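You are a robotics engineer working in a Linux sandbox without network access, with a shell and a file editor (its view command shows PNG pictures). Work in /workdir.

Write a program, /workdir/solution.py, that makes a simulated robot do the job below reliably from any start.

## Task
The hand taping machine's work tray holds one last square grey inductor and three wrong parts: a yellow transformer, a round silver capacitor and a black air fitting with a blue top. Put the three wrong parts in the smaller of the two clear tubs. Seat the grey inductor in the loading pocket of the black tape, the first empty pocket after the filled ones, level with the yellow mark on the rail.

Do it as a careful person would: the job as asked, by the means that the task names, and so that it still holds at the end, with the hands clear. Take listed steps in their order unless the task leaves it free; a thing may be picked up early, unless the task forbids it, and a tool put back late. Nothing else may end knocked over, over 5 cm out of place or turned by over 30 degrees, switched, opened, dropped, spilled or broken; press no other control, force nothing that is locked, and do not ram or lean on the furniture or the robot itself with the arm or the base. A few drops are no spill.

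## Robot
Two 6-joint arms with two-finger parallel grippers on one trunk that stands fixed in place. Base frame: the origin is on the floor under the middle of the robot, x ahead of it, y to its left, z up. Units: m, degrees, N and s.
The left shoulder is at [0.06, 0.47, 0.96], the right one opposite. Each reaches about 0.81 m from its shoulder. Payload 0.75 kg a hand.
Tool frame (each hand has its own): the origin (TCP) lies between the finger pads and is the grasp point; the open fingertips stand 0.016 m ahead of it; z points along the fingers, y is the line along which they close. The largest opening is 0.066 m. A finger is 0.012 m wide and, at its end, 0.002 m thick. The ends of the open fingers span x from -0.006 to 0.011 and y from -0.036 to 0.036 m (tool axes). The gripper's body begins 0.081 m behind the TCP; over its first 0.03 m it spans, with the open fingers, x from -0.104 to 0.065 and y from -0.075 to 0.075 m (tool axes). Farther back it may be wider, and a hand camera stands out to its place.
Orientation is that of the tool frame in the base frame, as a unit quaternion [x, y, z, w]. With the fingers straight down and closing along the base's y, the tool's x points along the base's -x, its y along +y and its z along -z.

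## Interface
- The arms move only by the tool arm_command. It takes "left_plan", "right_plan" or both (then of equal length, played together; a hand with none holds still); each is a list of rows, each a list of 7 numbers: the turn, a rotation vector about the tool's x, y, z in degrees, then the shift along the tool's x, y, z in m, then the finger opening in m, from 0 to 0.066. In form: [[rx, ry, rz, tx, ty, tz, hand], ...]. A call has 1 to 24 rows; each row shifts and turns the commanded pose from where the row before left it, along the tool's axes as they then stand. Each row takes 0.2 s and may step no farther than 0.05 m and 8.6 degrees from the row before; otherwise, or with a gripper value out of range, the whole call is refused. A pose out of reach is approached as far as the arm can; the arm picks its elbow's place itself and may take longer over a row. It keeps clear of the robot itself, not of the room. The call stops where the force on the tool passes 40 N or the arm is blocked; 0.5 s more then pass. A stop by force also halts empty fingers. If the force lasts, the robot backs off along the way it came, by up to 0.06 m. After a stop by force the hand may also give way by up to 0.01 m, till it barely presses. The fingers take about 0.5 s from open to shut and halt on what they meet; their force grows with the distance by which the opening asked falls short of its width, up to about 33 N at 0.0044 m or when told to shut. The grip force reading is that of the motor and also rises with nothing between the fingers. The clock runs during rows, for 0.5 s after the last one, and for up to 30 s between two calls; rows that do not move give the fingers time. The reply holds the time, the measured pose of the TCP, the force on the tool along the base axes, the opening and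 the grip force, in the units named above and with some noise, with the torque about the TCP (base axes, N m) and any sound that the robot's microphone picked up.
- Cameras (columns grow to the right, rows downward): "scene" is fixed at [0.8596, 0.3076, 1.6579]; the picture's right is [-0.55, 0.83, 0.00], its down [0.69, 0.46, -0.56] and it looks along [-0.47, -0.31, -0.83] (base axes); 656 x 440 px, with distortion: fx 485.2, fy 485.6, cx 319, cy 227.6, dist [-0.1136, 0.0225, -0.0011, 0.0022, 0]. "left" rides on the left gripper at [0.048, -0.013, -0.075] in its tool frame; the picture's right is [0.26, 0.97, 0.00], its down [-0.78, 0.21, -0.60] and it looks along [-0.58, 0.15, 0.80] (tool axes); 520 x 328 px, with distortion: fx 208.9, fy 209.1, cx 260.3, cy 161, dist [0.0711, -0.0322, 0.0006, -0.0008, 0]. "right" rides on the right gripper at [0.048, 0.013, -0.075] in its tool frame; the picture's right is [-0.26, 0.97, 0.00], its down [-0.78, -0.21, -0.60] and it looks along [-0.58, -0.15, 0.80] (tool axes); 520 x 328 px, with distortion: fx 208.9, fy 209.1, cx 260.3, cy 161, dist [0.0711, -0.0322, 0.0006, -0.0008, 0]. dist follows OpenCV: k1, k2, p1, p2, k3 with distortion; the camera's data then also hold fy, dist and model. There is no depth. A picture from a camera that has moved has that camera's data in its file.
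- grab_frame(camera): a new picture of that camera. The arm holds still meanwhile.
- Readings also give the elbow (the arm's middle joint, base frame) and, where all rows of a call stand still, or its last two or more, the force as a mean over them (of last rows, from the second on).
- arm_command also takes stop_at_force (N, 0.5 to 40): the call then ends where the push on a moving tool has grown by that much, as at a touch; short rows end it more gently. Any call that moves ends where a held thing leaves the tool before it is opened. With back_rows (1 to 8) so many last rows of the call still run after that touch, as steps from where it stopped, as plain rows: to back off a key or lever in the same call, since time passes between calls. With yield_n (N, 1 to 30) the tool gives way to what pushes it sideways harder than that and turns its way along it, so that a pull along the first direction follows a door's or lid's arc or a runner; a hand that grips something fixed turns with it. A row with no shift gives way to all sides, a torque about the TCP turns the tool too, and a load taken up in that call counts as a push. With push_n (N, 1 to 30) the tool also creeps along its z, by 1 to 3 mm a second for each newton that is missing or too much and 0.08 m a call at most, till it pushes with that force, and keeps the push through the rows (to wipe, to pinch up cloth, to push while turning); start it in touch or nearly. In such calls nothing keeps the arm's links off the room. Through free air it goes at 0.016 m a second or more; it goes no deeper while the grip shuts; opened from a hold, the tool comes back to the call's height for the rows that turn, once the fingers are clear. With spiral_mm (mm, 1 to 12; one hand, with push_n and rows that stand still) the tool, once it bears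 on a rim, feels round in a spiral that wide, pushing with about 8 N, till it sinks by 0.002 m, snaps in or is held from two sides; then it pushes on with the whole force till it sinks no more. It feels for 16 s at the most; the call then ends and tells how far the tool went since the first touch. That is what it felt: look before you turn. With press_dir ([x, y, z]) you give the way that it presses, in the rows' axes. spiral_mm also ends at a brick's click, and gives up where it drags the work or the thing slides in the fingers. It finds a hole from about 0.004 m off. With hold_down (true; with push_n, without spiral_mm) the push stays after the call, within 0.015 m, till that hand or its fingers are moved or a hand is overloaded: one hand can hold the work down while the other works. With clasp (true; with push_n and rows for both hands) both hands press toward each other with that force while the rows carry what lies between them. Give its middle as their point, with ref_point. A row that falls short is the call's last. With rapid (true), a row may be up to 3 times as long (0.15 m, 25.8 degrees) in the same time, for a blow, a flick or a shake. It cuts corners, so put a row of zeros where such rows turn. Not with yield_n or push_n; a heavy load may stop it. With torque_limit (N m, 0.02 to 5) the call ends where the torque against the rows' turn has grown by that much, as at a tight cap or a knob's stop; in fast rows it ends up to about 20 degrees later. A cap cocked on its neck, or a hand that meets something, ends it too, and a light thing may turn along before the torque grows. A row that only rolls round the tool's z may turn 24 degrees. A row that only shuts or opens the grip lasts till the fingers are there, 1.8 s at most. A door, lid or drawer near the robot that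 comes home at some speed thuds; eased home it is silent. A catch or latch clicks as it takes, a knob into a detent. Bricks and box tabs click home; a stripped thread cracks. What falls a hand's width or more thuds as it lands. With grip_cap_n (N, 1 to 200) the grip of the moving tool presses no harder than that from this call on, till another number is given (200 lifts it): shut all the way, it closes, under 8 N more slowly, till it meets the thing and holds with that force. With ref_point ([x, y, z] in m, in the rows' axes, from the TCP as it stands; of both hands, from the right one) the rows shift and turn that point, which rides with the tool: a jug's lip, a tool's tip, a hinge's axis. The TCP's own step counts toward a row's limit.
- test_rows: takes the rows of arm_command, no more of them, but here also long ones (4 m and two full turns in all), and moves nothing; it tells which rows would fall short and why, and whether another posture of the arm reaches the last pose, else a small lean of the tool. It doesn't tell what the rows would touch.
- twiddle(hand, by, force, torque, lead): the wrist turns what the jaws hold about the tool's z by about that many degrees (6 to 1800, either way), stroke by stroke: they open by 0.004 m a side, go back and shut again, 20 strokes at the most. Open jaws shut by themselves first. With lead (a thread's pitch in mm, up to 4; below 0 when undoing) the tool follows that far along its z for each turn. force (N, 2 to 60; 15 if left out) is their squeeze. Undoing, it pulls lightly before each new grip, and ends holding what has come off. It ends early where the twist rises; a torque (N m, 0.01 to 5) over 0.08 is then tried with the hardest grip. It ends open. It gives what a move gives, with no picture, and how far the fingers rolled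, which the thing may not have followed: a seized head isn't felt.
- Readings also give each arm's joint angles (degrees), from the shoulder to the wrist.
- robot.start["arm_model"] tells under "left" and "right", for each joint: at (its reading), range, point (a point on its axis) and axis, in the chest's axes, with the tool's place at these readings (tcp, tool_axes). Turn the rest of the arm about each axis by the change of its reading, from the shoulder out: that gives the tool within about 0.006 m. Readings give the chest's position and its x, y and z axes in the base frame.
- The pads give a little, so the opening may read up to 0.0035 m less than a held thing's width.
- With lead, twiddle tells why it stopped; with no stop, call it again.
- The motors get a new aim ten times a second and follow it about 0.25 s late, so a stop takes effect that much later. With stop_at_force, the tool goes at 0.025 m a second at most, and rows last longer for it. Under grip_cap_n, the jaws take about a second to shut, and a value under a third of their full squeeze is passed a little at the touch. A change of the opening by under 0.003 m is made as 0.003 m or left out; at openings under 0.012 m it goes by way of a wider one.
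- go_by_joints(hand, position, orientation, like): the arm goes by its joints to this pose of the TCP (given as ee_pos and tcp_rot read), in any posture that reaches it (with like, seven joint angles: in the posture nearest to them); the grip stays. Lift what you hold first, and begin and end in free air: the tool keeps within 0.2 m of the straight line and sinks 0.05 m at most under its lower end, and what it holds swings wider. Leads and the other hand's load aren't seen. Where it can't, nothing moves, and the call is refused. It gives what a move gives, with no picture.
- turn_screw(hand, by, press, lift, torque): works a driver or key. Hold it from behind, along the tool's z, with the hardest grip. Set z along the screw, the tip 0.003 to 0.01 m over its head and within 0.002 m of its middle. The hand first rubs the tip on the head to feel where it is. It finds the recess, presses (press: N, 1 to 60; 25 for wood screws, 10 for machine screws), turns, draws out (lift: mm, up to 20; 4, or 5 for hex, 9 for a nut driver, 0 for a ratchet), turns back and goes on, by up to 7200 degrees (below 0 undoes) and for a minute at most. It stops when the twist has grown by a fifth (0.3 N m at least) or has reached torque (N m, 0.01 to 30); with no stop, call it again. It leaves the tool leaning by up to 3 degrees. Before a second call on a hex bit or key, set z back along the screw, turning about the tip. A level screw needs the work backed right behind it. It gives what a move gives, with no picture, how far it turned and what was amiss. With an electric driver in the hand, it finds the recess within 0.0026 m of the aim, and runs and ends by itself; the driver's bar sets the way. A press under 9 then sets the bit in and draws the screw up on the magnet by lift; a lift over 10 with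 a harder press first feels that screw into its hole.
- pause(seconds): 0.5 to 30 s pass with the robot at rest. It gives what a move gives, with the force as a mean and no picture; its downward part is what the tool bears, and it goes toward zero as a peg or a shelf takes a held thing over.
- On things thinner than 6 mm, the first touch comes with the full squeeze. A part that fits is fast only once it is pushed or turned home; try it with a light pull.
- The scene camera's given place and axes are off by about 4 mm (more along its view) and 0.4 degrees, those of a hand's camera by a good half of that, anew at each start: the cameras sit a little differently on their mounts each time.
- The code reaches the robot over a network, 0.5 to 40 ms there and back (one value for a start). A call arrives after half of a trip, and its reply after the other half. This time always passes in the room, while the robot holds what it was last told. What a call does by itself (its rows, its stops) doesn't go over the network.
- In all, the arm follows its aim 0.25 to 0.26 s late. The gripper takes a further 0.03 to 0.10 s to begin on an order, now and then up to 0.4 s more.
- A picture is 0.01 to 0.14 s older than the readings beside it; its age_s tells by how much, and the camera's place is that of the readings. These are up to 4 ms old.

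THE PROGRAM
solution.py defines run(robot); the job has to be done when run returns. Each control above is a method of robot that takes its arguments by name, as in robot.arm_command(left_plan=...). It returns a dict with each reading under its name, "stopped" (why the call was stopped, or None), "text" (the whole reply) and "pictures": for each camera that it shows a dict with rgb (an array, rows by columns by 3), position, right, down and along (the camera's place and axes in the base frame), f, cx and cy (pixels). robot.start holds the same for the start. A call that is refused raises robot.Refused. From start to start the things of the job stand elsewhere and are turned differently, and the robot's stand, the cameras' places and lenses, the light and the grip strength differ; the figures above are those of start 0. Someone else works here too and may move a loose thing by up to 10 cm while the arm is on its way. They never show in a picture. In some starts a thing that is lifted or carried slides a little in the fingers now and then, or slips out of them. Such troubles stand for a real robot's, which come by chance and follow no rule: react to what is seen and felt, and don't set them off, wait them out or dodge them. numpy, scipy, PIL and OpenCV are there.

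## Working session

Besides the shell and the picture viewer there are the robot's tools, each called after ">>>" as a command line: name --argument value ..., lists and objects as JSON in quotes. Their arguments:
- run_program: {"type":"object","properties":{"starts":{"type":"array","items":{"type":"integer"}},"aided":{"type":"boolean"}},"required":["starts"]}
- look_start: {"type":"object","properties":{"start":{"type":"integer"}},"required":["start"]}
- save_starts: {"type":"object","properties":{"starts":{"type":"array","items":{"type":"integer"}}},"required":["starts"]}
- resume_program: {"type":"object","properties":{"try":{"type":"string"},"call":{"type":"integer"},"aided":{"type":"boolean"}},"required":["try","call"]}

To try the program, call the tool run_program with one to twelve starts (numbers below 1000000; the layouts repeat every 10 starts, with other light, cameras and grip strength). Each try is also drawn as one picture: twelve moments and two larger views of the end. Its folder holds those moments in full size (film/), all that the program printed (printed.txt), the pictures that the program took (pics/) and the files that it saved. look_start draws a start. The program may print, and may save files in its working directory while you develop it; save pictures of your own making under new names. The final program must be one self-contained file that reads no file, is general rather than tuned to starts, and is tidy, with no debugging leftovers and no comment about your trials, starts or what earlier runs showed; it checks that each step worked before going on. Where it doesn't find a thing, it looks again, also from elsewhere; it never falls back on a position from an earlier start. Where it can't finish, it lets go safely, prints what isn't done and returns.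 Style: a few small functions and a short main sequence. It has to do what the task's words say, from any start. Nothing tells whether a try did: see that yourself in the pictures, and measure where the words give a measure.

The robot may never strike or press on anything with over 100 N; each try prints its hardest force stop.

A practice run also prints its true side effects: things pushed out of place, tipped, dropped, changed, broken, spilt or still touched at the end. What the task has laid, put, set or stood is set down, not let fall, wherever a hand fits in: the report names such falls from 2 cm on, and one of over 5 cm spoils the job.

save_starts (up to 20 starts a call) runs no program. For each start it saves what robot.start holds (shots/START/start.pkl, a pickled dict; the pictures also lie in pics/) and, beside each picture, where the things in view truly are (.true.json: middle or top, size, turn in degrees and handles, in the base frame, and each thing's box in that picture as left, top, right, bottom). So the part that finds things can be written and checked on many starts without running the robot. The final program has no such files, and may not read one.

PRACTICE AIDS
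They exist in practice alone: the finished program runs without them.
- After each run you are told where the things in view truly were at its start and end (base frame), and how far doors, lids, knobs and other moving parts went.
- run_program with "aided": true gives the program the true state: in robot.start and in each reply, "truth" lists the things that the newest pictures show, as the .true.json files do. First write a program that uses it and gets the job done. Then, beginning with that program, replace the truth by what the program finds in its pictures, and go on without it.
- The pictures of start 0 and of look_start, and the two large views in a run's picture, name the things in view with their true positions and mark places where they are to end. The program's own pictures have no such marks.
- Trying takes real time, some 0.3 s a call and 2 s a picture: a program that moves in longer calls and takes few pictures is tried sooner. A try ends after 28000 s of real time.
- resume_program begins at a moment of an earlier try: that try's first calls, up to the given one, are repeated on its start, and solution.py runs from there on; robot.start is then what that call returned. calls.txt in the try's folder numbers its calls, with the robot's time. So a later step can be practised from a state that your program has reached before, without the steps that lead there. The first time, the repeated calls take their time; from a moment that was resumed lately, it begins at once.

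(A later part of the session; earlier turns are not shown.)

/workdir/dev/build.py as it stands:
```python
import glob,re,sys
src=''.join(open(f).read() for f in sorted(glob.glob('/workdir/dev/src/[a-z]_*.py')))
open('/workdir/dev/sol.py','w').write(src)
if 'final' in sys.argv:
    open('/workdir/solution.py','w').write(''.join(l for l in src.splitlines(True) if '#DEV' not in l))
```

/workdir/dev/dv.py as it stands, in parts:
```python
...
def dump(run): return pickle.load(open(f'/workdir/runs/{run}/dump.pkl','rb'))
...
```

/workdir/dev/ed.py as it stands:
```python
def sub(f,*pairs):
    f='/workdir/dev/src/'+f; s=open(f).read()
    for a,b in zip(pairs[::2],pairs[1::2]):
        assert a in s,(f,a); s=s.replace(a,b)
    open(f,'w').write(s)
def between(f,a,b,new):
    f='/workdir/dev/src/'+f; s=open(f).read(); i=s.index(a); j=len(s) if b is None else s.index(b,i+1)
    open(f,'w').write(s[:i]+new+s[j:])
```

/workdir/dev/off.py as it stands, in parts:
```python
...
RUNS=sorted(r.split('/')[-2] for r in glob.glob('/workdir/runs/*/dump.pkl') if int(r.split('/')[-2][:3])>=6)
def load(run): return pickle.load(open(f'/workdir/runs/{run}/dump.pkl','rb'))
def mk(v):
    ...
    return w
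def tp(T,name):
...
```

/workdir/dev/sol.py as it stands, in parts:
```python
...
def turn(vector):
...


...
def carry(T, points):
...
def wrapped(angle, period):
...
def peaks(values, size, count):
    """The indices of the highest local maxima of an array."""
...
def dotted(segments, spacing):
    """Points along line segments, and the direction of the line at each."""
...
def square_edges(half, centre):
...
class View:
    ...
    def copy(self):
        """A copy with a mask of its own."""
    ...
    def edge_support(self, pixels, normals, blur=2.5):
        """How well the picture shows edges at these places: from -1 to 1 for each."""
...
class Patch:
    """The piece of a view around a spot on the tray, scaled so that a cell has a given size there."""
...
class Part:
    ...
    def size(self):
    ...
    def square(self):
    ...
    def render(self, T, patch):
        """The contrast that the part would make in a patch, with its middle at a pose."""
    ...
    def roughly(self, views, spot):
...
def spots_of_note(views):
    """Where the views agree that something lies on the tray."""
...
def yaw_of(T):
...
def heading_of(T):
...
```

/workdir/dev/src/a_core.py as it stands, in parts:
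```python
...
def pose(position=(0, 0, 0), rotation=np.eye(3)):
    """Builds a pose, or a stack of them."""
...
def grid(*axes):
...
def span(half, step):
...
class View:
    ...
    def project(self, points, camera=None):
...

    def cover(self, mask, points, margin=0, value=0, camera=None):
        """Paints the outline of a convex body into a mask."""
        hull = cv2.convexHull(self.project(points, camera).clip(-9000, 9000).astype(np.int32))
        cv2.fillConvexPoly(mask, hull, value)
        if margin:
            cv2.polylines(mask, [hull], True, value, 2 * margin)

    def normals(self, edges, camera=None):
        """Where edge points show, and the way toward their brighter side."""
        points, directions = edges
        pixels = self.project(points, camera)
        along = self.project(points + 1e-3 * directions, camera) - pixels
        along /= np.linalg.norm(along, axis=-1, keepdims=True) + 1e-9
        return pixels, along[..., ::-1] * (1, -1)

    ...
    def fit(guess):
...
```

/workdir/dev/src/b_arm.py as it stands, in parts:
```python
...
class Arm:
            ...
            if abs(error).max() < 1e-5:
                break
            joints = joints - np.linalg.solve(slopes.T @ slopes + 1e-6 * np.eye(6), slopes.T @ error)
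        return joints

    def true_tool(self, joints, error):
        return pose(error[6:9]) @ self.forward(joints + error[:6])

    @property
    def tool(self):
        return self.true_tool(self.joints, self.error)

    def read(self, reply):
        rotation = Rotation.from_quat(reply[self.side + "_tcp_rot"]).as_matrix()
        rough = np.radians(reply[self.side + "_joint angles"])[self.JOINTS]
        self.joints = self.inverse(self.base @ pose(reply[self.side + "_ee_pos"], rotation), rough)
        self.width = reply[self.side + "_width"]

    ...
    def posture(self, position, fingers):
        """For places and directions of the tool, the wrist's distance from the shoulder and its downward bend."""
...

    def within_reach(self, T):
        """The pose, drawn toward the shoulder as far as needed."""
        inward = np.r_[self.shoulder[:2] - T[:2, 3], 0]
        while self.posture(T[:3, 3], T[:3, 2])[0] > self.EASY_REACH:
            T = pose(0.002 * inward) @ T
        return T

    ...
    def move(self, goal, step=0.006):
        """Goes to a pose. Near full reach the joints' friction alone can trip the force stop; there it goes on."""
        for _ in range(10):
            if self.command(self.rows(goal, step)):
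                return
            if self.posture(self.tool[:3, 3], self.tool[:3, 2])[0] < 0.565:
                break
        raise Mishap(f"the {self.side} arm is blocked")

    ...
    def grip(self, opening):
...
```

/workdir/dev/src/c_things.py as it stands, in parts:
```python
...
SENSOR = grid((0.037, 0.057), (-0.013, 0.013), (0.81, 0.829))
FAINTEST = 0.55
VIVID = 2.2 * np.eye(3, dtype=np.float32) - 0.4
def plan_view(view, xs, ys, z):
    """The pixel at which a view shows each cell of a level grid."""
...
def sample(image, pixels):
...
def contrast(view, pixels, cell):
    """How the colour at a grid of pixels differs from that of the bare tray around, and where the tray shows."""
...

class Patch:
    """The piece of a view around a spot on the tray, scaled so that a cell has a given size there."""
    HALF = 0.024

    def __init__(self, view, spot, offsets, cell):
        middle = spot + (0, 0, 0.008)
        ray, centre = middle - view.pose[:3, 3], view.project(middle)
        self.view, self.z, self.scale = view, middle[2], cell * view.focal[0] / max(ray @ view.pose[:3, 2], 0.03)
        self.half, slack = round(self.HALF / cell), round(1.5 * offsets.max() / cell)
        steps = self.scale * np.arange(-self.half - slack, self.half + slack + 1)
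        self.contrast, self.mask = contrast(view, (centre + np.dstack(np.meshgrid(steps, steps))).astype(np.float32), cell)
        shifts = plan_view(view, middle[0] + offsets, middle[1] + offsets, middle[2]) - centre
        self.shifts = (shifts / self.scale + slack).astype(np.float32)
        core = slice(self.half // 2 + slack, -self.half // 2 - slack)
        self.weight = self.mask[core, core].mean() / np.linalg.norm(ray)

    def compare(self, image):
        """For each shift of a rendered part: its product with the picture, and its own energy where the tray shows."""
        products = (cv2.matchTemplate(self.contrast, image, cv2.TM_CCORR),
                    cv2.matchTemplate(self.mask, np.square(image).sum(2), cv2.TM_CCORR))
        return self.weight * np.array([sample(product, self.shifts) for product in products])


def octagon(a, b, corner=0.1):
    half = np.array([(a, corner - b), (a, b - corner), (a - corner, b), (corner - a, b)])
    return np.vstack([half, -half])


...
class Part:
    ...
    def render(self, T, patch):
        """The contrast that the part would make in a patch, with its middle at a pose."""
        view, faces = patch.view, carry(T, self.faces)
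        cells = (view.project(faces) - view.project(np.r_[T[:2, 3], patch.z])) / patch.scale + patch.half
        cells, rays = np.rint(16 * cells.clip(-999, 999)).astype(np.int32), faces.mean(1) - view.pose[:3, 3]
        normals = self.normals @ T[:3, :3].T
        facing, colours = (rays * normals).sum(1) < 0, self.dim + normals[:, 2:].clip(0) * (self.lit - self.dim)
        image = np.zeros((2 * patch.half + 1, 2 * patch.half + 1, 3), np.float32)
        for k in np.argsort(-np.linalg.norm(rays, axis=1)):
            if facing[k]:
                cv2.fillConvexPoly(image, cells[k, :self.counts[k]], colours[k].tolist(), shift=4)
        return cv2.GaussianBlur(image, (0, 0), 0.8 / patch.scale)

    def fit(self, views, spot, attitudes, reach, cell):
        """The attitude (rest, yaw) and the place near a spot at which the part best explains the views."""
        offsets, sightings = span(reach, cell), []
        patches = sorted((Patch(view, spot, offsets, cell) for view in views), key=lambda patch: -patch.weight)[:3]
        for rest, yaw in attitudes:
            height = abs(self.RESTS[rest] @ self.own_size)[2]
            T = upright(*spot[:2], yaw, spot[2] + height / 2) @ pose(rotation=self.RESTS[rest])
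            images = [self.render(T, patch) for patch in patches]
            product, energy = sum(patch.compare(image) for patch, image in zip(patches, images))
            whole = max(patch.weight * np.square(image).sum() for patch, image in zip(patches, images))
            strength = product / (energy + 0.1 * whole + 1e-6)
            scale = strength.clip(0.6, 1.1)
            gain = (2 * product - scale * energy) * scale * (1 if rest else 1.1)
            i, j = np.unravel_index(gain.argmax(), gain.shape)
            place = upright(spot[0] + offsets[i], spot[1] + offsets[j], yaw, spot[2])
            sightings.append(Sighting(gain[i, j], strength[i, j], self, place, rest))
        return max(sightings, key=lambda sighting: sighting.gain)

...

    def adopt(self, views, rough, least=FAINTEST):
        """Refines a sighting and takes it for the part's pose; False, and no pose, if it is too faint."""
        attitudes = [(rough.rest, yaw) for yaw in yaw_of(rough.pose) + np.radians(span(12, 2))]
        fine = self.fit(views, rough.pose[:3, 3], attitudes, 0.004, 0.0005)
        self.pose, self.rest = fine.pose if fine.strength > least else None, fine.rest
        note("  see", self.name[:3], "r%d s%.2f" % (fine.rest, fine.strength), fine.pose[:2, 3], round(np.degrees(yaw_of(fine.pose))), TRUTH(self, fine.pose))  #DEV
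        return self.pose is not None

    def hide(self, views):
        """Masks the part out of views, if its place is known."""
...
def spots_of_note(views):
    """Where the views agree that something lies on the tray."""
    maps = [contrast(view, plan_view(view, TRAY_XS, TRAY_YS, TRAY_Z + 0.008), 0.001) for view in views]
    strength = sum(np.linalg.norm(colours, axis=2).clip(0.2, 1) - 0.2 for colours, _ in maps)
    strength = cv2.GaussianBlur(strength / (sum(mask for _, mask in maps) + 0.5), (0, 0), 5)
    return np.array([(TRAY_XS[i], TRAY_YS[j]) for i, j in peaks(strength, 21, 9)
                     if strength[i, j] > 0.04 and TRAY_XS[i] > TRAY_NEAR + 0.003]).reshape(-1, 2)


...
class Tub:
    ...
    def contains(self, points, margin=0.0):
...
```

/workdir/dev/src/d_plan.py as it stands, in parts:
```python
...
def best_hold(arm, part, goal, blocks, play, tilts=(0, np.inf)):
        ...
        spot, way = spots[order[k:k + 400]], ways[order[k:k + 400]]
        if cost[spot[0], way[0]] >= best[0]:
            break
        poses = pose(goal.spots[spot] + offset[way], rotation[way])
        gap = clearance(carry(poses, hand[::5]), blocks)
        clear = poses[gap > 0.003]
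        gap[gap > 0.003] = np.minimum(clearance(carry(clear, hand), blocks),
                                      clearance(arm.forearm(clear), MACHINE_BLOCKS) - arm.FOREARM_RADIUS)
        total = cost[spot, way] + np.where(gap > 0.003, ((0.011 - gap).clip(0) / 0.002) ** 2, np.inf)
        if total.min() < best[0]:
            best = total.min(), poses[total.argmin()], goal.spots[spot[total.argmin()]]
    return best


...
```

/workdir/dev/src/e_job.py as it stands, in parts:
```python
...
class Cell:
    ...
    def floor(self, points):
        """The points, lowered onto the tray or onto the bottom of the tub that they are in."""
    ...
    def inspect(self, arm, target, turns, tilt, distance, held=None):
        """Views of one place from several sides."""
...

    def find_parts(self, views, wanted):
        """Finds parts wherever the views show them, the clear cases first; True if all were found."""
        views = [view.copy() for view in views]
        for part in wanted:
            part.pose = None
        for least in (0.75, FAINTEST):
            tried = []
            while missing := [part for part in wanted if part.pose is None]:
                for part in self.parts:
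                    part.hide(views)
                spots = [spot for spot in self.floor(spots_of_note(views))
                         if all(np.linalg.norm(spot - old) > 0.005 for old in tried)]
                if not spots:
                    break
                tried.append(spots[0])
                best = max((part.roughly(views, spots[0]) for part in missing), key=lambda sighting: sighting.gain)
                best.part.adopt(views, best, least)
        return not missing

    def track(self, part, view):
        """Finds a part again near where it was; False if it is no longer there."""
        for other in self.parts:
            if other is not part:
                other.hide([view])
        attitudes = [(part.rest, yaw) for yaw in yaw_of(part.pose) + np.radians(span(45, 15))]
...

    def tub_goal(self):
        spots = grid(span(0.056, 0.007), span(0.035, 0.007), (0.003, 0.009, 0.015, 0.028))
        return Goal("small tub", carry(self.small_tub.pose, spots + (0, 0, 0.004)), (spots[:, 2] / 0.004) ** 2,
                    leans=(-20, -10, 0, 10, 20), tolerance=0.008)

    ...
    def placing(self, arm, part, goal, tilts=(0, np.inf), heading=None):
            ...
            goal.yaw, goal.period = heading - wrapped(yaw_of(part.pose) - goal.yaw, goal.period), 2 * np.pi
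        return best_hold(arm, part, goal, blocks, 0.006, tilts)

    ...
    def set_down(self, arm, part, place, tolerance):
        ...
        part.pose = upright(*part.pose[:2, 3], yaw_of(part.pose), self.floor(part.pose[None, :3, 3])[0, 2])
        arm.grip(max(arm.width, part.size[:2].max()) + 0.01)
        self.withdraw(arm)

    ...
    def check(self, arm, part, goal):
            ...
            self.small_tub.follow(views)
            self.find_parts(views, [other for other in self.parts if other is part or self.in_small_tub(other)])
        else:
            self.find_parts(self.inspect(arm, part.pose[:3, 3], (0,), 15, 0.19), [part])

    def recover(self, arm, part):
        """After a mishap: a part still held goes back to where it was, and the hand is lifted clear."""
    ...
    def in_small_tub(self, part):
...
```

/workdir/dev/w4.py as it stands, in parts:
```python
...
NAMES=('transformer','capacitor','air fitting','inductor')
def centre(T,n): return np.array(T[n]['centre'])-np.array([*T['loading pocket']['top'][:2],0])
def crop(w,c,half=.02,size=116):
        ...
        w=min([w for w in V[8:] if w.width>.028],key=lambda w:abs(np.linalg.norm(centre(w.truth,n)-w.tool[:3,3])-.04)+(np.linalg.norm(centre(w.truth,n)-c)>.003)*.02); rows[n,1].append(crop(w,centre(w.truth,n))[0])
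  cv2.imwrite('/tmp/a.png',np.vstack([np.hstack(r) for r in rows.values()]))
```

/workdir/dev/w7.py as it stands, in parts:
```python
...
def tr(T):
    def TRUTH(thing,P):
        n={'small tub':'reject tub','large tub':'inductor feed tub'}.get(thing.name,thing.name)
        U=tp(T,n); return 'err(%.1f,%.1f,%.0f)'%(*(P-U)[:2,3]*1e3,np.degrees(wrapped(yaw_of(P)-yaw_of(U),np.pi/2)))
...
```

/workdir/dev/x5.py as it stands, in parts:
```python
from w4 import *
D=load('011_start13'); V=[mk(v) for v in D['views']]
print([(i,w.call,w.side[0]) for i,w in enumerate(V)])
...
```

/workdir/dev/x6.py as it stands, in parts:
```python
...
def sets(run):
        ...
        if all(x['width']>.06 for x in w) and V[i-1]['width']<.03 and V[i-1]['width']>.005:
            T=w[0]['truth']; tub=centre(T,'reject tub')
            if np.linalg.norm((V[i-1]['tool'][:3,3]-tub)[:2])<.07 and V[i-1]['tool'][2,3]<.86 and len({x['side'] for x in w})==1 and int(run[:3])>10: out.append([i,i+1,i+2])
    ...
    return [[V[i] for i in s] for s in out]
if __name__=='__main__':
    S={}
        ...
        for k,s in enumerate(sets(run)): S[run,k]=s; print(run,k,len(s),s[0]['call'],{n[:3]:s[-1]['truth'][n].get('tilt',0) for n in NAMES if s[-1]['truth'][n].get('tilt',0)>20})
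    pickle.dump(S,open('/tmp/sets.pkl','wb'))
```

```bash
cd /workdir/dev; python3 - <<'E'
from ed import *
between('a_core.py',"    def cover(self","    def normals(self",'''    def cover(self, mask, points, margin=0, value=0, camera=None):
        """Paints the outline of a convex body into a mask, as far as it lies before the camera."""
        camera = self.pose if camera is None else camera
        depth = (points - camera[:3, 3]) @ camera[:3, 2] - 0.01
        cuts = [(points[i] * depth[j] - points[j] * depth[i]) / (depth[j] - depth[i])
                for i in np.flatnonzero(depth > 0) for j in np.flatnonzero(depth <= 0)]
        if depth.max() > 0:
            hull = cv2.convexHull(self.project(np.array([*points[depth > 0], *cuts]), camera).astype(np.int32))
            cv2.fillConvexPoly(mask, hull, value)
            if margin:
                cv2.polylines(mask, [hull], True, value, 2 * margin)

''')
between('b_arm.py',"    def within_reach(self","    @property\n    def holding",'''    def reach(self, T):
        return self.posture(T[:3, 3], T[:3, 2])[0]

    def within_reach(self, T):
        """The pose, drawn toward the shoulder as far as needed."""
        inward, limit = np.r_[self.shoulder[:2] - T[:2, 3], 0], max(self.EASY_REACH, self.reach(self.tool))
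        while self.reach(T) > limit:
            T = pose(0.001 * inward) @ T
        return T

''')
sub('b_arm.py',"self.posture(self.tool[:3, 3], self.tool[:3, 2])[0] < 0.565","self.reach(self.tool) < 0.565")
sub('d_plan.py',"((0.011 - gap).clip(0) / 0.002) ** 2","((0.012 - gap).clip(0) / 0.0018) ** 2")
sub('e_job.py',"(0.003, 0.009, 0.015, 0.028)","(0.003, 0.009, 0.014, 0.019, 0.028)","blocks, 0.006, tilts)","blocks, 0.008, tilts)",
"arm.grip(max(arm.width, part.size[:2].max()) + 0.01)","arm.grip(arm.width + 0.01)")
E
python3 build.py; python3 x6.py | grep ^013 | tr '\n' ';'; cat > x9.py <<'E'
from w4 import *
import w7,pickle,multiprocessing as mp
def hp(im,s): return im-cv2.GaussianBlur(im,(0,0),s,borderType=cv2.BORDER_CONSTANT)
def feats(part,views,s):
    """several strength measures at a fitted pose"""
    offs=span(0,1); cell=.001
    P=sorted((Patch(v,s.pose[:3,3],np.array([0.]),cell) for v in views),key=lambda p:-p.weight)[:3]
    h=abs(part.RESTS[s.rest]@part.own_size)[2]; T=pose((0,0,h/2))@s.pose@pose(rotation=part.RESTS[s.rest])
    out={}
    for name,sg in (('hp3',3),('hp5',5)):
        num=den=whole=cc=0
        for p in P:
            t=part.render(T,p); m=p.mask[...,None]
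            g=lambda x: (x-cv2.GaussianBlur(x*m,(0,0),sg)/(cv2.GaussianBlur(p.mask,(0,0),sg)[...,None]+1e-3))*m
            near=cv2.GaussianBlur((abs(t).sum(2)>.05).astype(np.float32),(0,0),2)[...,None]>.1
            a,b=g(t),g(p.contrast); num+=p.weight*(a*b).sum(); den+=p.weight*(a*a).sum(); cc+=p.weight*(b*b*near).sum(); whole=max(whole,p.weight*np.square(hp(t,sg)).sum())
        out[name]=num/(den+.1*whole+1e-9); out[name+'n']=num/np.sqrt((den+.1*whole)*cc+1e-9)
    return out
def work(key):
    V=[mk(v) for v in S[key]]; T=V[-1].truth; c=w7.C(); c.small_tub.pose=tp(T,'reject tub'); c.large_tub.pose=tp(T,'inductor feed tub'); res=[]
    C={n:centre(T,n) for n in NAMES}
    for mode in (0,1):
        if mode:
            for n in NAMES:
                for v in V: v.cover(v.free,C[n]+grid(*[(-.012,.012)]*3),2)
        for spot in c.floor(spots_of_note(V))[:5]:
            n=min(NAMES,key=lambda n:np.linalg.norm((C[n]-spot)[:2])); true=n if np.linalg.norm((C[n]-spot)[:2])<.016 and not mode else None
            if true is None and not mode: continue
            for p in c.parts:
                r=p.roughly(V,spot); f=p.fit(V,r.pose[:3,3],[(r.rest,y) for y in yaw_of(r.pose)+np.radians(span(12,4))],.004,.0005)
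                res.append(dict(key=key,spot=spot,true=true,tilt=T[n].get('tilt',0) if true else 0,part=p.name,gain=r.gain,s=f.strength,rest=f.rest,err=np.linalg.norm((f.pose[:3,3]-C[n])[:2]),**feats(p,V,f)))
    return res
S=pickle.load(open('/tmp/sets.pkl','rb'))
if __name__=='__main__':
    keys=[k for k in S if k[0]>'011' and (k[1]==0 or len(S[k])==3 or k==('011_start13',4))]+[k for k in S if k[0][:3]=='008']
    with mp.Pool(2) as pool: R=sum(pool.map(work,keys,1),[])
    pickle.dump(R,open('/tmp/feats.pkl','wb'))
E
time OMP_NUM_THREADS=1 python3 x9.py
```

```text
013_start22 0 10 5 {};013_start22 1 3 58 {};013_start22 2 3 87 {};013_start22 3 3 144 {};013_start23 0 10 4 {};013_start23 1 3 59 {};013_start23 2 3 88 {};013_start23 3 3 146 {};013_start24 0 10 5 {};013_start24 1 3 321 {};013_start24 2 3 371 {'tra': 90};013_start24 3 3 429 {'tra': 90, 'air': 96};013_start24 4 10 41 {};013_start24 5 10 78 {};013_start24 6 10 116 {};013_start25 0 10 4 {};013_start25 1 3 57 {};013_start25 2 3 84 {};013_start25 3 3 140 {};013_start26 0 10 4 {};013_start26 1 3 56 {};013_start26 2 3 85 {};013_start26 3 3 143 {};013_start27 0 10 5 {};013_start27 1 3 58 {};013_start27 2 3 89 {};013_start27 3 3 148 {};013_start28 0 10 4 {};013_start28 1 3 58 {};013_start28 2 3 86 {};013_start28 3 3 144 {};013_start29 0 10 5 {};013_start29 1 3 59 {};013_start29 2 3 89 {};013_start29 3 3 147 {};
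real	5m36.274s
user	11m3.109s
sys	0m1.990s
```

```bash
cd /workdir/dev; cat > x10.py <<'E'
import pickle,numpy as np,collections
R=pickle.load(open('/tmp/feats.pkl','rb')); np.set_printoptions(precision=2,suppress=True,linewidth=200)
for part in ('transformer','capacitor','air fitting','inductor'):
    print(part)
    for f in ('s','hp3','hp5','hp3n','hp5n'):
        t=np.sort([r[f] for r in R if r['part']==part and r['true']==part and r['tilt']<20]); l=np.sort([r[f] for r in R if r['part']==part and r['true']==part and r['tilt']>20])
        n=np.sort([r[f] for r in R if r['part']==part and r['true'] is None]); o=np.sort([r[f] for r in R if r['part']==part and r['true'] not in (None,part)])
        print('  %5s'%f,'true',len(t),t[:3],'%.2f'%np.median(t),'lying',l[:8],'none',n[-4:],'other',o[-3:])
G=collections.defaultdict(list)
for r in R:
    if r['true']: G[r['key'],tuple(r['spot'])].append(r)
for f in ('gain','hp3n','hp5n'):
    print(f,[(k[0],g[0]['true'][:3],max(g,key=lambda r:r[f])['part'][:3]) for k,g in G.items() if max(g,key=lambda r:r[f])['part']!=g[0]['true']])
print([(r['key'],r['part'][:3],r['tilt'],r['rest'],round(r['err']*1e3)) for r in R if r['true']==r['part'] and (r['err']>.004 or (r['tilt']>20)!=(r['rest']>0))])
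E
python3 x10.py
```

```text
transformer
      s true 49 [0.74 0.76 0.83] 0.94 lying [1.   1.   1.02 1.03 1.05 1.06] none [0.49 0.5  0.51 0.56] other [0.78 0.78 1.06]
    hp3 true 49 [0.25 0.51 0.57] 0.77 lying [0.78 0.79 0.81 0.81 0.82 0.83] none [0.16 0.21 0.24 0.25] other [0.45 0.46 0.76]
    hp5 true 49 [0.38 0.62 0.64] 0.83 lying [0.87 0.88 0.88 0.9  0.9  0.91] none [0.21 0.24 0.25 0.29] other [0.52 0.53 0.82]
   hp3n true 49 [0.18 0.65 0.72] 0.80 lying [0.74 0.75 0.75 0.77 0.77 0.83] none [0.59 0.6  0.63 0.64] other [0.48 0.49 0.71]
   hp5n true 49 [0.28 0.7  0.81] 0.87 lying [0.82 0.83 0.84 0.84 0.84 0.89] none [0.7  0.71 0.71 0.72] other [0.59 0.61 0.76]
capacitor
      s true 47 [0.81 0.84 0.85] 1.02 lying [1.07 1.11] none [0.73 0.75 0.83 1.06] other [1.5  1.51 1.52]
    hp3 true 47 [0.57 0.61 0.64] 0.85 lying [0.97 1.09] none [0.3  0.32 0.34 0.35] other [0.97 1.04 1.04]
    hp5 true 47 [0.66 0.7  0.73] 0.91 lying [1.  1.1] none [0.32 0.34 0.35 0.42] other [1.08 1.1  1.12]
   hp3n true 47 [0.57 0.61 0.63] 0.75 lying [0.71 0.78] none [0.49 0.53 0.54 0.55] other [0.66 0.67 0.71]
   hp5n true 47 [0.67 0.69 0.73] 0.82 lying [0.81 0.81] none [0.6  0.61 0.62 0.62] other [0.74 0.74 0.76]
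air fitting
      s true 30 [0.43 0.44 0.49] 0.89 lying [0.71 0.8  0.94] none [0.43 0.44 0.44 0.45] other [0.77 0.77 0.89]
    hp3 true 30 [0.32 0.33 0.4 ] 0.72 lying [0.43 0.63 0.67] none [0.13 0.14 0.15 0.19] other [0.41 0.42 0.71]
    hp5 true 30 [0.36 0.39 0.44] 0.80 lying [0.5  0.68 0.76] none [0.19 0.19 0.21 0.23] other [0.5  0.53 0.76]
   hp3n true 30 [0.54 0.59 0.59] 0.70 lying [0.55 0.58 0.66] none [0.52 0.52 0.53 0.55] other [0.42 0.49 0.63]
   hp5n true 30 [0.64 0.66 0.71] 0.80 lying [0.66 0.67 0.76] none [0.6  0.6  0.6  0.62] other [0.54 0.6  0.7 ]
inductor
      s true 58 [0.52 0.52 0.53] 0.65 lying [] none [0.59 0.6  0.63 0.64] other [1.15 1.2  1.21]
    hp3 true 58 [0.32 0.33 0.34] 0.49 lying [] none [0.19 0.22 0.23 0.24] other [1.01 1.02 1.04]
    hp5 true 58 [0.45 0.45 0.46] 0.55 lying [] none [0.26 0.27 0.28 0.29] other [1.05 1.07 1.09]
   hp3n true 58 [0.32 0.35 0.36] 0.47 lying [] none [0.57 0.58 0.58 0.59] other [0.59 0.59 0.61]
   hp5n true 58 [0.49 0.51 0.52] 0.63 lying [] none [0.7 0.7 0.7 0.7] other [0.67 0.67 0.68]
gain [(('011_start13', 3), 'air', 'ind'), (('013_start23', 3), 'cap', 'air'), (('013_start26', 3), 'tra', 'air'), (('013_start29', 3), 'tra', 'air')]
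hp3n [(('011_start21', 2), 'ind', 'cap'), (('011_start8', 1), 'ind', 'cap'), (('011_start8', 2), 'ind', 'cap'), (('011_start8', 3), 'air', 'tra'), (('011_start8', 3), 'ind', 'cap'), (('013_start24', 2), 'ind', 'cap'), (('013_start25', 3), 'ind', 'cap'), (('013_start28', 1), 'ind', 'cap'), (('013_start28', 2), 'ind', 'cap'), (('013_start28', 3), 'ind', 'cap'), (('013_start29', 3), 'tra', 'air'), (('008_start12', 0), 'ind', 'cap'), (('008_start17', 0), 'ind', 'cap')]
hp5n [(('011_start21', 2), 'ind', 'cap'), (('011_start8', 1), 'ind', 'cap'), (('011_start8', 2), 'ind', 'cap'), (('011_start8', 3), 'air', 'tra'), (('011_start8', 3), 'ind', 'cap'), (('013_start28', 1), 'ind', 'cap'), (('013_start28', 2), 'ind', 'cap'), (('013_start29', 3), 'tra', 'air')]
[(('011_start21', 2), 'air', 0, 0, 4), (('013_start23', 1), 'ind', 0, 0, 4), (('013_start29', 1), 'ind', 0, 0, 4), (('013_start29', 3), 'tra', 0, 3, 20)]
```

```bash
cd /workdir/dev; python3 - <<'E'
from ed import *
between('c_things.py',"class Patch:","def octagon",'''class Patch:
    """The fine detail of a view around a spot on the tray, scaled so that a cell has a given size there."""
    HALF, DETAIL = 0.026, 0.018

    def __init__(self, view, spot, offsets, cell):
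        middle = spot + (0, 0, 0.008)
        ray, centre = middle - view.pose[:3, 3], view.project(middle)
        self.view, self.z, self.scale = view, middle[2], cell * view.focal[0] / max(ray @ view.pose[:3, 2], 0.03)
        self.half, slack = round(self.HALF / cell), round(1.5 * offsets.max() / cell)
        self.window = (round(self.DETAIL / cell) + 1,) * 2
        steps = self.scale * np.arange(-self.half - slack, self.half + slack + 1)
        colours, self.mask = contrast(view, (centre + np.dstack(np.meshgrid(steps, steps))).astype(np.float32), cell)
        mean = cv2.blur(colours, self.window) / (cv2.blur(self.mask, self.window)[..., None] + 1e-3)
        self.detail = (colours - mean) * self.mask[..., None]
        shifts = plan_view(view, middle[0] + offsets, middle[1] + offsets, middle[2]) - centre
        self.shifts = (shifts / self.scale + slack).astype(np.float32)
        core = slice(self.half // 2 + slack, -self.half // 2 - slack)
        self.weight = self.mask[core, core].mean() / np.linalg.norm(ray)

    def compare(self, image):
        """For each shift of a rendered part: its product with the picture, and its own energy where the tray shows."""
        products = (cv2.matchTemplate(self.detail, image, cv2.TM_CCORR),
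                    cv2.matchTemplate(self.mask, np.square(image).sum(2), cv2.TM_CCORR))
        return self.weight * np.array([sample(product, self.shifts) for product in products])


''')
sub('c_things.py',"        return cv2.GaussianBlur(image, (0, 0), 0.8 / patch.scale)","        return cv2.GaussianBlur(image, (0, 0), 0.8 / patch.scale) - cv2.blur(image, patch.window)",
"The contrast that the part would make","The detail that the part would show","FAINTEST = 0.55","CLEAR, FAINT = 0.65, 0.45","least=FAINTEST","least=FAINT","strength.clip(0.6, 1.1)","strength.clip(0.5, 1.0)")
between('e_job.py',"    def find_parts(self","    def track(self",'''    def find_parts(self, views, wanted, tub=None):
        """Finds parts on the tray or in one tub, the clear cases first; True if all were found."""
        views = [view.copy() for view in views]
        for part in wanted:
            part.pose = None
        for least in (CLEAR, FAINT):
            tried = []
            while missing := [part for part in wanted if part.pose is None]:
                for part in self.parts:
                    part.hide(views)
                spots = self.floor(spots_of_note(views))
                spots = [spot for spot in (spots[tub.contains(spots)] if tub else spots)[:9]
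                         if all(np.linalg.norm(spot - old) > 0.005 for old in tried)]
                if not spots:
                    break
                tried.append(spots[0])
                best = max((part.roughly(views, spots[0]) for part in missing), key=lambda sighting: sighting.gain)
                best.part.adopt(views, best, least)
        return not missing

''')
sub('c_things.py',"peaks(strength, 21, 9)","peaks(strength, 21, 30)")
sub('e_job.py',"self.find_parts(views, [other for other in self.parts if other is part or self.in_small_tub(other)])","self.find_parts(views, [other for other in self.parts if other is part or self.in_small_tub(other)], self.small_tub)",
"""        else:
            self.find_parts(self.inspect(arm, part.pose[:3, 3], (0,), 15, 0.19), [part])
""","")
E
python3 build.py; cat > x11.py <<'E'
from w4 import *
import w7,pickle,multiprocessing as mp,time
def work(key):
    V=[mk(v) for v in S[key]]; T=V[-1].truth; c=w7.C(); c.small_tub.pose=tp(T,'reject tub'); c.large_tub.pose=tp(T,'inductor feed tub'); out=[]; t=time.time()
    for p in c.parts: p.pose=tp(T,p.name)
    def TRUTH(p,P):
        e=np.linalg.norm((P[:3,3]-centre(T,p.name))[:2])*1e3; return 'e%.0f'%e+('L' if T[p.name].get('tilt',0)>20 else '')+('!!' if e>5 else '')
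    sol.note=lambda *a: out.append(' '.join(x for x in a[1:] if isinstance(x,str))); sol.TRUTH=TRUTH
    ok=c.find_parts(V,[p for p in c.parts if c.in_small_tub(p)],c.small_tub) if len(V)==3 else c.find_parts(V,c.parts)
    return '%s.%d %s %s %.0fs'%(key[0].replace('start',''),key[1],'' if ok else 'MISS','|'.join(out)[:200].replace(' s','/').replace(' r',''),time.time()-t)
S=pickle.load(open('/tmp/sets.pkl','rb'))
if __name__=='__main__':
    keys=[k for k in S if k[0]>'011' and (k[1]==0 or len(S[k])==3 or k==('011_start13',4))]+[k for k in S if k[0][:3]=='008']
    if len(sys.argv)>1: keys=[k for k in keys if k[0]>=sys.argv[1]]
    with mp.Pool(2) as pool: print('\n'.join(pool.map(work,keys,1)))
E
time OMP_NUM_THREADS=1 python3 x11.py
```

```text
011_10.0  air0/0.86 e2|tra0/0.67 e1|ind0/0.87 e1|cap0/0.82 e2 5s
011_10.1  tra0/0.76 e0 1s
011_10.2  tra0/0.78 e1|cap0/0.98 e0 1s
011_13.0  air0/0.86 e2|tra0/0.77 e1|ind0/0.93 e1|cap0/0.96 e1 5s
011_13.1  tra1/0.93 e1L 1s
011_13.2  tra1/0.94 e1L|cap1/0.18 e67L!!|cap0/0.25 e56L!!|cap1/0.18 e69L!!|cap1/0.69 e2L 3s
011_13.3  tra1/0.96 e1L|air1/0.51 e1L|cap1/0.17 e67L!!|cap1/0.17 e70L!!|cap1/0.68 e2L|air1/0.51 e1L 4s
011_13.4  tra1/0.96 e1L|air0/0.84 e2|ind0/0.94 e1|cap1/0.29 e291L!!|cap1/0.58 e2L|cap0/0.07 e174L!!|cap1/0.19 e205L!!|cap0/0.25 e345L!!|cap0/0.17 e316L!!|cap1/0.34 e135L!!|cap1/ 14s
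011_21.0  air0/0.84 e4|tra0/0.89 e0|ind0/0.98 e1|cap1/0.32 e221!!|cap0/0.94 e1 6s
011_21.1  tra0/1.02 e1 1s
011_21.2  tra0/0.89 e1|cap1/1.08 e2L 1s
011_21.3  tra0/1.05 e1|air0/0.95 e1|cap1/1.11 e2L 2s
011_8.0  tra0/0.89 e1|air0/0.86 e3|ind0/0.94 e1|cap0/1.15 e1 5s
011_8.1  tra0/0.95 e1 1s
011_8.2  tra0/0.97 e1|cap0/1.13 e0 1s
011_8.3  air1/0.84 e0L|tra0/0.92 e0|cap0/1.19 e0 2s
013_22.0  air0/0.90 e2|ind0/0.84 e1|tra0/0.78 e1|cap0/0.88 e2 5s
013_22.1  tra0/0.84 e1 1s
013_22.2  tra0/0.85 e1|cap0/0.87 e1 1s
013_22.3  tra0/0.85 e0|air0/0.80 e1|cap0/0.88 e1 2s
013_23.0  air0/0.87 e1|tra0/0.90 e1|ind0/1.07 e1|cap0/1.25 e1 5s
013_23.1  tra0/0.93 e1 1s
013_23.2  tra0/0.96 e0|cap0/1.23 e1 1s
013_23.3  air0/0.99 e0|tra0/0.97 e0|cap0/1.27 e0 2s
013_24.0  air0/0.78 e3|tra0/0.99 e1|ind0/0.89 e1|cap0/1.12 e1 5s
013_24.1  cap0/1.03 e1 0s
013_24.2  tra2/0.92 e0L|cap0/0.98 e1 1s
013_24.3  tra2/0.92 e1L|air1/0.72 e2L|cap0/1.02 e1 2s
013_25.0  tra0/0.90 e1|air0/0.92 e2|ind0/0.96 e1|cap0/1.14 e1 5s
013_25.1  tra0/0.88 e1 1s
013_25.2  tra0/0.88 e1|cap0/1.02 e0 1s
013_25.3  tra0/0.88 e1|air0/0.80 e1|cap0/1.04 e0 2s
013_26.0  air0/0.73 e3|tra0/0.82 e1|ind0/0.83 e1|cap0/0.89 e1 5s
013_26.1  tra0/0.86 e0 1s
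013_26.2  tra0/0.87 e0|cap0/0.95 e1 1s
013_26.3  tra0/0.74 e0|air0/0.82 e0|cap0/0.98 e1 2s
013_27.0  air0/0.96 e2|tra0/0.82 e1|ind0/0.98 e1|cap1/0.31 e245!!|cap0/0.94 e1 6s
013_27.1  tra0/0.84 e1 1s
013_27.2  tra0/0.85 e0|cap0/0.95 e0 1s
013_27.3  air0/0.82 e1|tra0/0.85 e0|cap0/1.01 e0 2s
013_28.0  tra0/0.94 e1|air0/0.85 e3|ind0/0.90 e1|cap0/1.10 e1 5s
013_28.1  tra0/0.92 e0 1s
013_28.2  tra0/0.92 e0|cap0/1.09 e0 1s
013_28.3  tra0/0.92 e0|air0/0.80 e1|cap0/1.12 e1 2s
013_29.0  air0/0.85 e3|tra0/0.87 e1|ind0/0.99 e1|cap0/1.07 e0 5s
013_29.1  tra0/0.93 e1 1s
013_29.2  tra0/0.94 e1|cap0/1.17 e1 1s
013_29.3  air0/0.82 e0|tra0/0.88 e0|cap0/1.20 e1 2s
008_10.0  air0/0.86 e3|tra0/0.71 e2|ind0/0.87 e1|cap0/0.79 e2 5s
008_12.0  air0/0.75 e3|ind0/0.85 e1|tra0/0.69 e1|cap0/0.90 e2 5s
008_13.0  air0/0.78 e2|tra0/0.78 e1|ind0/0.97 e1|cap0/0.97 e1 5s
008_14.0  air0/0.89 e2|tra0/0.91 e2|ind0/0.89 e2|cap0/1.00 e2 5s
008_16.0  air0/0.83 e3|tra0/0.86 e1|ind0/0.99 e2|cap0/1.06 e1 5s
008_17.0  air0/0.83 e2|tra0/0.80 e2|ind0/0.87 e2|cap0/0.94 e2 5s
008_19.0  air0/0.79 e3|ind0/1.03 e1|tra0/0.90 e1|cap0/1.19 e1 4s
008_21.0  air0/0.94 e3|tra0/0.94 e1|ind0/0.99 e1|cap1/0.29 e222!!|cap0/0.90 e1 5s
real	1m26.507s
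user	2m45.564s
sys	0m4.138s
```

```bash
cd /workdir/dev; cat > x12.py <<'E'
from w4 import *
import pickle
P={}
for run in RUNS:
    if run<'010': continue
    V=load(run)['views'][-3:]
    if abs(centre(V[-1]['truth'],'inductor')[:2]).max()<.03: P[run]=V
pickle.dump(P,open('/tmp/pocket.pkl','wb'))
ims=[]
for run,V in P.items():
    for v in V:
        im=crop(mk(v),np.array([0,0,.815]),.045,155)[0]; cv2.putText(im,run[9:],(2,12),0,.42,(0,0,255),1); ims.append(im)
while len(ims)%9: ims.append(ims[0]*0)
cv2.imwrite('/tmp/a.png',np.vstack([np.hstack(ims[i:i+9]) for i in range(0,len(ims),9)]))
E
python3 x12.py
```

```text
(no output)
```

View /tmp/a.png

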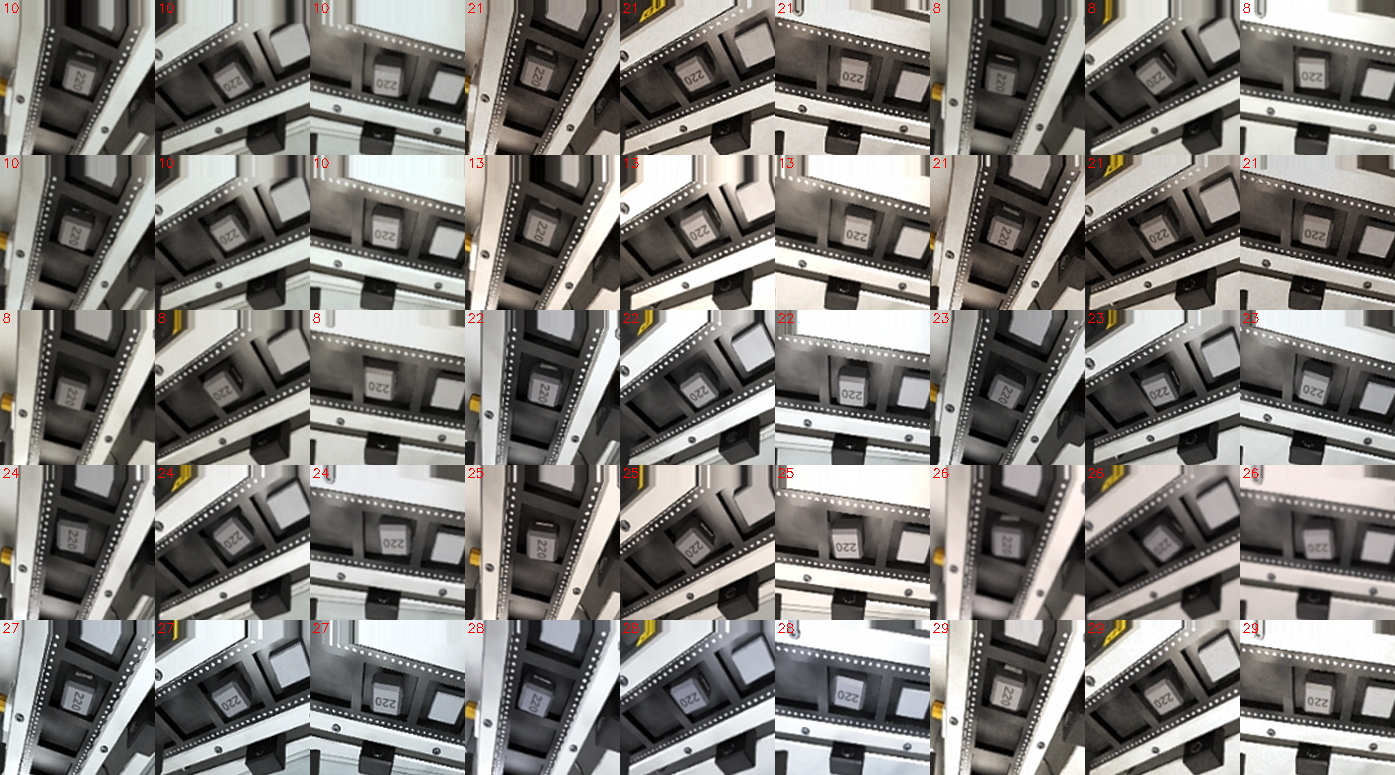

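```bash
cd /workdir/dev; cat > x13.py <<'E'
from w4 import *
np.set_printoptions(precision=1,suppress=True,linewidth=200)
for run in (sys.argv[1:] or [r for r in RUNS if r>'010']):
    V=load(run)['views']
    if abs(centre(V[-1]['truth'],'inductor')[:2]).max()>.03: continue
    k=max(i for i,v in enumerate(V) if .012<v['width']<.025); out=[]
    for v in V[k-3:k+1]:
        T=v['truth']; c=centre(T,'inductor'); d=v['tool'][:3,:3].T@(c-v['tool'][:3,3])
        out.append('%s y%.0f h%.0f t%s'%(d*1e3,T['inductor']['yaw'],np.degrees(heading_of(v['tool'])),T['inductor'].get('tilt',0)))
    print(run[9:],' | '.join(out),'AT',c*1e3,'END',centre(V[-1]['truth'],'inductor')[:2]*1e3,V[-1]['truth']['inductor']['yaw'])
E
python3 x13.py
cat > x14.py <<'E'
from w4 import *
import pickle
np.set_printoptions(precision=1,suppress=True,linewidth=200)
P=pickle.load(open('/tmp/pocket.pkl','rb'))
for half in (.008,.0085):
  print(half)
  E=dotted(square_edges(half,(0,0,0)),.0015); keep=abs(E[0]).min(1,where=[True,True,False],initial=1)<.006; E=E[0][keep],E[1][keep]
  for run,V in P.items():
    W=[mk(v) for v in V]; T=V[-1]['truth']; best=[]
    for y0 in (0,-PITCH):
      xy=grid(span(.008,.001),y0+span(.008,.001),.816+span(.009,.001)); sup=[]
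      for yaw in np.radians(span(20,4)):
        fr=pose(xy,turn((0,0,yaw))); ed=carry(fr,E[0]),E[1]@fr[0,:3,:3].T
        sup.append(sum(w.edge_support(*w.normals(ed),blur=.8).mean(1) for w in W)/3)
      sup=np.array(sup); i,j=np.unravel_index(sup.argmax(),sup.shape); best.append((sup.max(),xy[j],span(20,4)[i],sup[:,xy[:,2]>.8205].max()))
    s,p,yaw,hi=best[0]; print(run[9:],'%.2f'%s,'high %.2f'%hi,(p-centre(T,'inductor'))*1e3,yaw-T['inductor']['yaw']-90,'empty %.2f'%best[1][0])
E
python3 x14.py
```

```text
10 [13.7  1.  30.4] y-84 h-72 t0 | [ 6.4 -0.1 15.4] y-71 h-71 t1 | [ 6.9 -0.6 16.6] y-91 h-90 t4 | [ 7.  -0.1 17.5] y-90 h-90 t4 AT [  1.  -2. 814.] END [1. 0.] -85.0
21 [15.3 -0.1 31.1] y-84 h-73 t0 | [ 1.5  0.  15.8] y-71 h-72 t1 | [ 3.3 -0.4 16.1] y-89 h-90 t3 | [ 2.5 -0.2 16.9] y-88 h-90 t3 AT [ -3.  -4. 814.] END [-3.  0.] -89.0
8 [18.6 -0.8 26.6] y-84 h-71 t0 | [ 3.3 -0.8 18.1] y-71 h-71 t1 | [ 3.8 -0.7 20.2] y-89 h-90 t12 | [ 3.8 -0.2 20.7] y-90 h-90 t13 AT [ -2.  -7. 814.] END [-3. -3.] -85.0
10 [10.9  1.5 35.5] y-84 h-78 t0 | [ 7.9  0.7 15.1] y-76 h-78 t0 | [ 8.2  0.  16.4] y-88 h-90 t1 | [ 7.5 -0.4 16.3] y-88 h-90 t1 AT [  0.  -2. 815.] END [-1. -1.] -86.0
13 [15.1 -1.7 30.3] y-84 h-76 t0 | [ 5.6 -0.3 14.4] y-74 h-76 t1 | [ 5.9 -1.  15.7] y-88 h-90 t4 | [ 5.7 -0.8 16. ] y-89 h-90 t4 AT [ -2.   2. 813.] END [-2.  2.] -89.0
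21 [12.   1.  30.3] y-84 h-74 t0 | [ 0.6 -0.8 16.1] y-74 h-73 t0 | [ 4.7 -1.  16.8] y-91 h-90 t3 | [ 3.8 -0.4 16.4] y-91 h-90 t3 AT [ -1.  -2. 812.] END [-1. -1.] -90.0
8 [22.4 -1.2 28.9] y-83 h-65 t0 | [ 4.1 -0.6 20. ] y-66 h-64 t1 | [ 4.5 -1.1 21.9] y-90 h-89 t9 | [ 5.3 -0.1 22.2] y-91 h-89 t10 AT [ -2.  -6. 811.] END [-2. -5.] -90.0
22 [17.9 -0.6 32.8] y-84 h-73 t0 | [ 7.7  0.8 15.1] y-71 h-73 t1 | [ 6.4 -1.  16.4] y-89 h-91 t3 | [ 5.4 -0.4 16.6] y-88 h-90 t4 AT [  1.  -2. 815.] END [2. 0.] -88.0
23 [14.5 -0.3 29.9] y-84 h-75 t0 | [ 3.7 -0.5 14. ] y-77 h-74 t0 | [ 2.9 -0.7 16.1] y-91 h-90 t4 | [ 3.1 -0.5 17.1] y-91 h-90 t3 AT [ -1.  -4. 812.] END [ 0. -2.] -94.0
24 [12.8 -0.6 29.2] y-84 h-77 t0 | [ 6.4 -0.4 14.2] y-74 h-76 t0 | [ 8.  -1.6 14.6] y-89 h-90 t4 | [ 7.6 -0.8 14.7] y-89 h-91 t3 AT [ -3.   0. 815.] END [-3.  4.] -82.0
25 [15.1 -1.2 31.7] y-84 h-75 t0 | [-1.3  0.1 15.5] y-71 h-74 t1 | [-0.9 -0.1 17. ] y-87 h-90 t3 | [-1.  -0.5 16.6] y-87 h-90 t3 AT [  2.  -4. 814.] END [ 0. -3.] -81.0
26 [12.6 -1.1 30. ] y-84 h-72 t0 | [ 3.8  0.  15.2] y-74 h-72 t1 | [ 5.7 -1.3 16.6] y-92 h-90 t4 | [ 5.5 -0.7 16.9] y-92 h-90 t4 AT [ -2.  -2. 813.] END [0. 1.] -79.0
27 [12.3  0.5 30.1] y-84 h-78 t0 | [ 1.8  0.5 14.9] y-77 h-77 t0 | [ 3.2 -0.1 15.2] y-90 h-90 t3 | [ 2.7 -0.2 15.5] y-90 h-90 t3 AT [  0.  -2. 813.] END [0. 0.] -85.0
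28 [20.8 -1.9 28.4] y-84 h-70 t0 | [ 3.4 -0.9 17.8] y-67 h-69 t1 | [ 3.9 -0.3 18.5] y-87 h-89 t13 | [ 5.  -0.  17.8] y-87 h-90 t13 AT [ -1.  -6. 814.] END [-3. -2.] -94.0
29 [16.9 -1.3 34.9] y-84 h-77 t0 | [ 5.3  0.6 16.6] y-74 h-76 t1 | [ 3.2 -0.6 18.6] y-88 h-89 t4 | [ 4.  -1.  18.4] y-87 h-89 t3 AT [ -1.  -4. 816.] END [0. 1.] -90.0
0.008
10 0.82 high 0.71 [-1.  1. 10.] -1.0 empty 0.29
21 0.85 high 0.60 [-1.  1.  9.] -1.0 empty 0.28
8 0.83 high 0.67 [-1. -0.  9.] 3.0 empty 0.26
10 0.83 high 0.69 [-1.  0.  9.] 0.0 empty 0.29
13 0.84 high 0.74 [0. 1. 8.] -1.0 empty 0.35
21 0.82 high 0.65 [-1. -1.  8.] -4.0 empty 0.30
8 0.81 high 0.71 [-1. -0.  9.] 0.0 empty 0.28
22 0.84 high 0.75 [-2.  1. 10.] -2.0 empty 0.34
23 0.82 high 0.68 [-1.  0.  9.] 0.0 empty 0.34
24 0.82 high 0.73 [-1. -0.  9.] 0.0 empty 0.31
25 0.83 high 0.65 [0. 0. 8.] 3.0 empty 0.28
26 0.82 high 0.76 [-1. -1.  9.] -3.0 empty 0.25
27 0.83 high 0.66 [ 0. -1.  8.] 3.0 empty 0.33
28 0.85 high 0.72 [-1. -1.  9.] 0.0 empty 0.31
29 0.88 high 0.62 [-1.  1.  9.] 0.0 empty 0.26
0.0085
10 0.84 high 0.69 [0. 1. 8.] -1.0 empty 0.27
21 0.83 high 0.63 [-1.  1.  9.] -1.0 empty 0.28
8 0.82 high 0.61 [-1.  1.  8.] 3.0 empty 0.26
10 0.86 high 0.66 [-1.  1.  9.] 0.0 empty 0.28
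13 0.90 high 0.73 [0. 1. 8.] -1.0 empty 0.34
21 0.86 high 0.62 [-1.  1.  9.] 0.0 empty 0.32
8 0.86 high 0.72 [-1.  1.  9.] 0.0 empty 0.28
22 0.89 high 0.74 [-1.  1.  9.] 2.0 empty 0.34
23 0.89 high 0.71 [-1.  1.  9.] 0.0 empty 0.33
24 0.89 high 0.70 [-1. -0.  9.] 0.0 empty 0.31
25 0.86 high 0.58 [0. 1. 8.] -1.0 empty 0.27
26 0.86 high 0.74 [-1.  0.  9.] -3.0 empty 0.28
27 0.88 high 0.63 [0. 0. 8.] -1.0 empty 0.32
28 0.91 high 0.74 [-1. -0.  8.] 0.0 empty 0.31
29 0.88 high 0.62 [0. 0. 7.] 0.0 empty 0.28
```

```bash
cd /workdir/dev; cat > x15.py <<'E'
from w4 import *
import w7,multiprocessing as mp,collections
np.set_printoptions(precision=2,suppress=True,linewidth=200)
sol.note=lambda *a:0
def work(run):
    V=load(run)['views']; res=[]
    for v in V[8:]:
        if not .028<v['width']<.04: continue
        T=v['truth']; n=min(NAMES,key=lambda n:np.linalg.norm(centre(T,n)-v['tool'][:3,3])); C=centre(T,n)
        if np.linalg.norm(C-v['tool'][:3,3])>.075 or T[n].get('tilt',0)>20: continue
        c=w7.C(); S=[]
        for p in c.parts: p.pose=tp(T,p.name)
        p=[p for p in c.parts if p.name==n][0]; p.pose=pose((.003,-.002,0))@p.pose
        sol.note=lambda *a:S.append(float(a[2].split('s')[1]))
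        ok=c.track(p,mk(v)); h=heading_of(v['tool'])
        e=(p.pose[:2,3]-C[:2])@[[np.cos(h),-np.sin(h)],[np.sin(h),np.cos(h)]]*1e3 if ok else np.full(2,np.nan)
        res.append((n,v['side'],np.linalg.norm(C-v['tool'][:3,3])>.045,S[0],*e,np.degrees(wrapped(yaw_of(p.pose)-np.radians(T[n]['yaw']),np.pi/2)) if ok else np.nan,run,v['call']))
    return res
if __name__=='__main__':
    with mp.Pool(2) as pool: R=sum(pool.map(work,[r for r in RUNS if r>(sys.argv[1:] or ['008'])[0] and r[:3]!='010'],1),[])
    G=collections.defaultdict(list)
    for r in R: G[r[0],r[2]].append(r[3:7])
    for k in sorted(G): a=np.array(G[k]); print(k,len(a),'s',np.sort(a[:,0])[:4],'mean',np.nanmean(a,0),'sd',np.nanstd(a,0))
    print([r for r in R if r[3]<.5])
E
time OMP_NUM_THREADS=1 python3 x15.py
```

```text
('air fitting', np.False_) 53 s [0.75 0.76 0.76 0.77] mean [  0.82   1.9    0.01 -15.3 ] sd [ 0.03  1.87  1.09 26.47]
('air fitting', np.True_) 38 s [0.74 0.76 0.77 0.77] mean [  0.81   1.04   0.03 -10.55] sd [ 0.03  1.7   1.06 27.71]
('capacitor', np.False_) 30 s [0.6  0.72 0.83 0.85] mean [ 0.92  1.15 -0.05 -1.13] sd [0.1  1.12 0.79 2.47]
('capacitor', np.True_) 13 s [0.86 0.87 0.87 0.91] mean [ 0.97  0.29 -0.3  -0.92] sd [0.07 1.6  0.96 1.69]
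('inductor', np.False_) 28 s [0.63 0.69 0.7  0.71] mean [ 0.77 -0.65  0.13  3.68] sd [0.05 1.55 0.44 1.69]
('inductor', np.True_) 17 s [0.62 0.73 0.78 0.81] mean [ 0.82 -0.26  0.04  2.24] sd [0.06 1.49 0.62 2.16]
('transformer', np.False_) 29 s [0.56 0.7  0.82 0.82] mean [ 0.9   0.96 -0.34  0.21] sd [0.1  1.34 1.   1.52]
('transformer', np.True_) 26 s [0.79 0.85 0.86 0.88] mean [ 0.92  1.97  0.05 -0.15] sd [0.04 2.14 0.85 1.46]
[]
real	0m11.408s
user	0m20.074s
sys	0m1.349s
```

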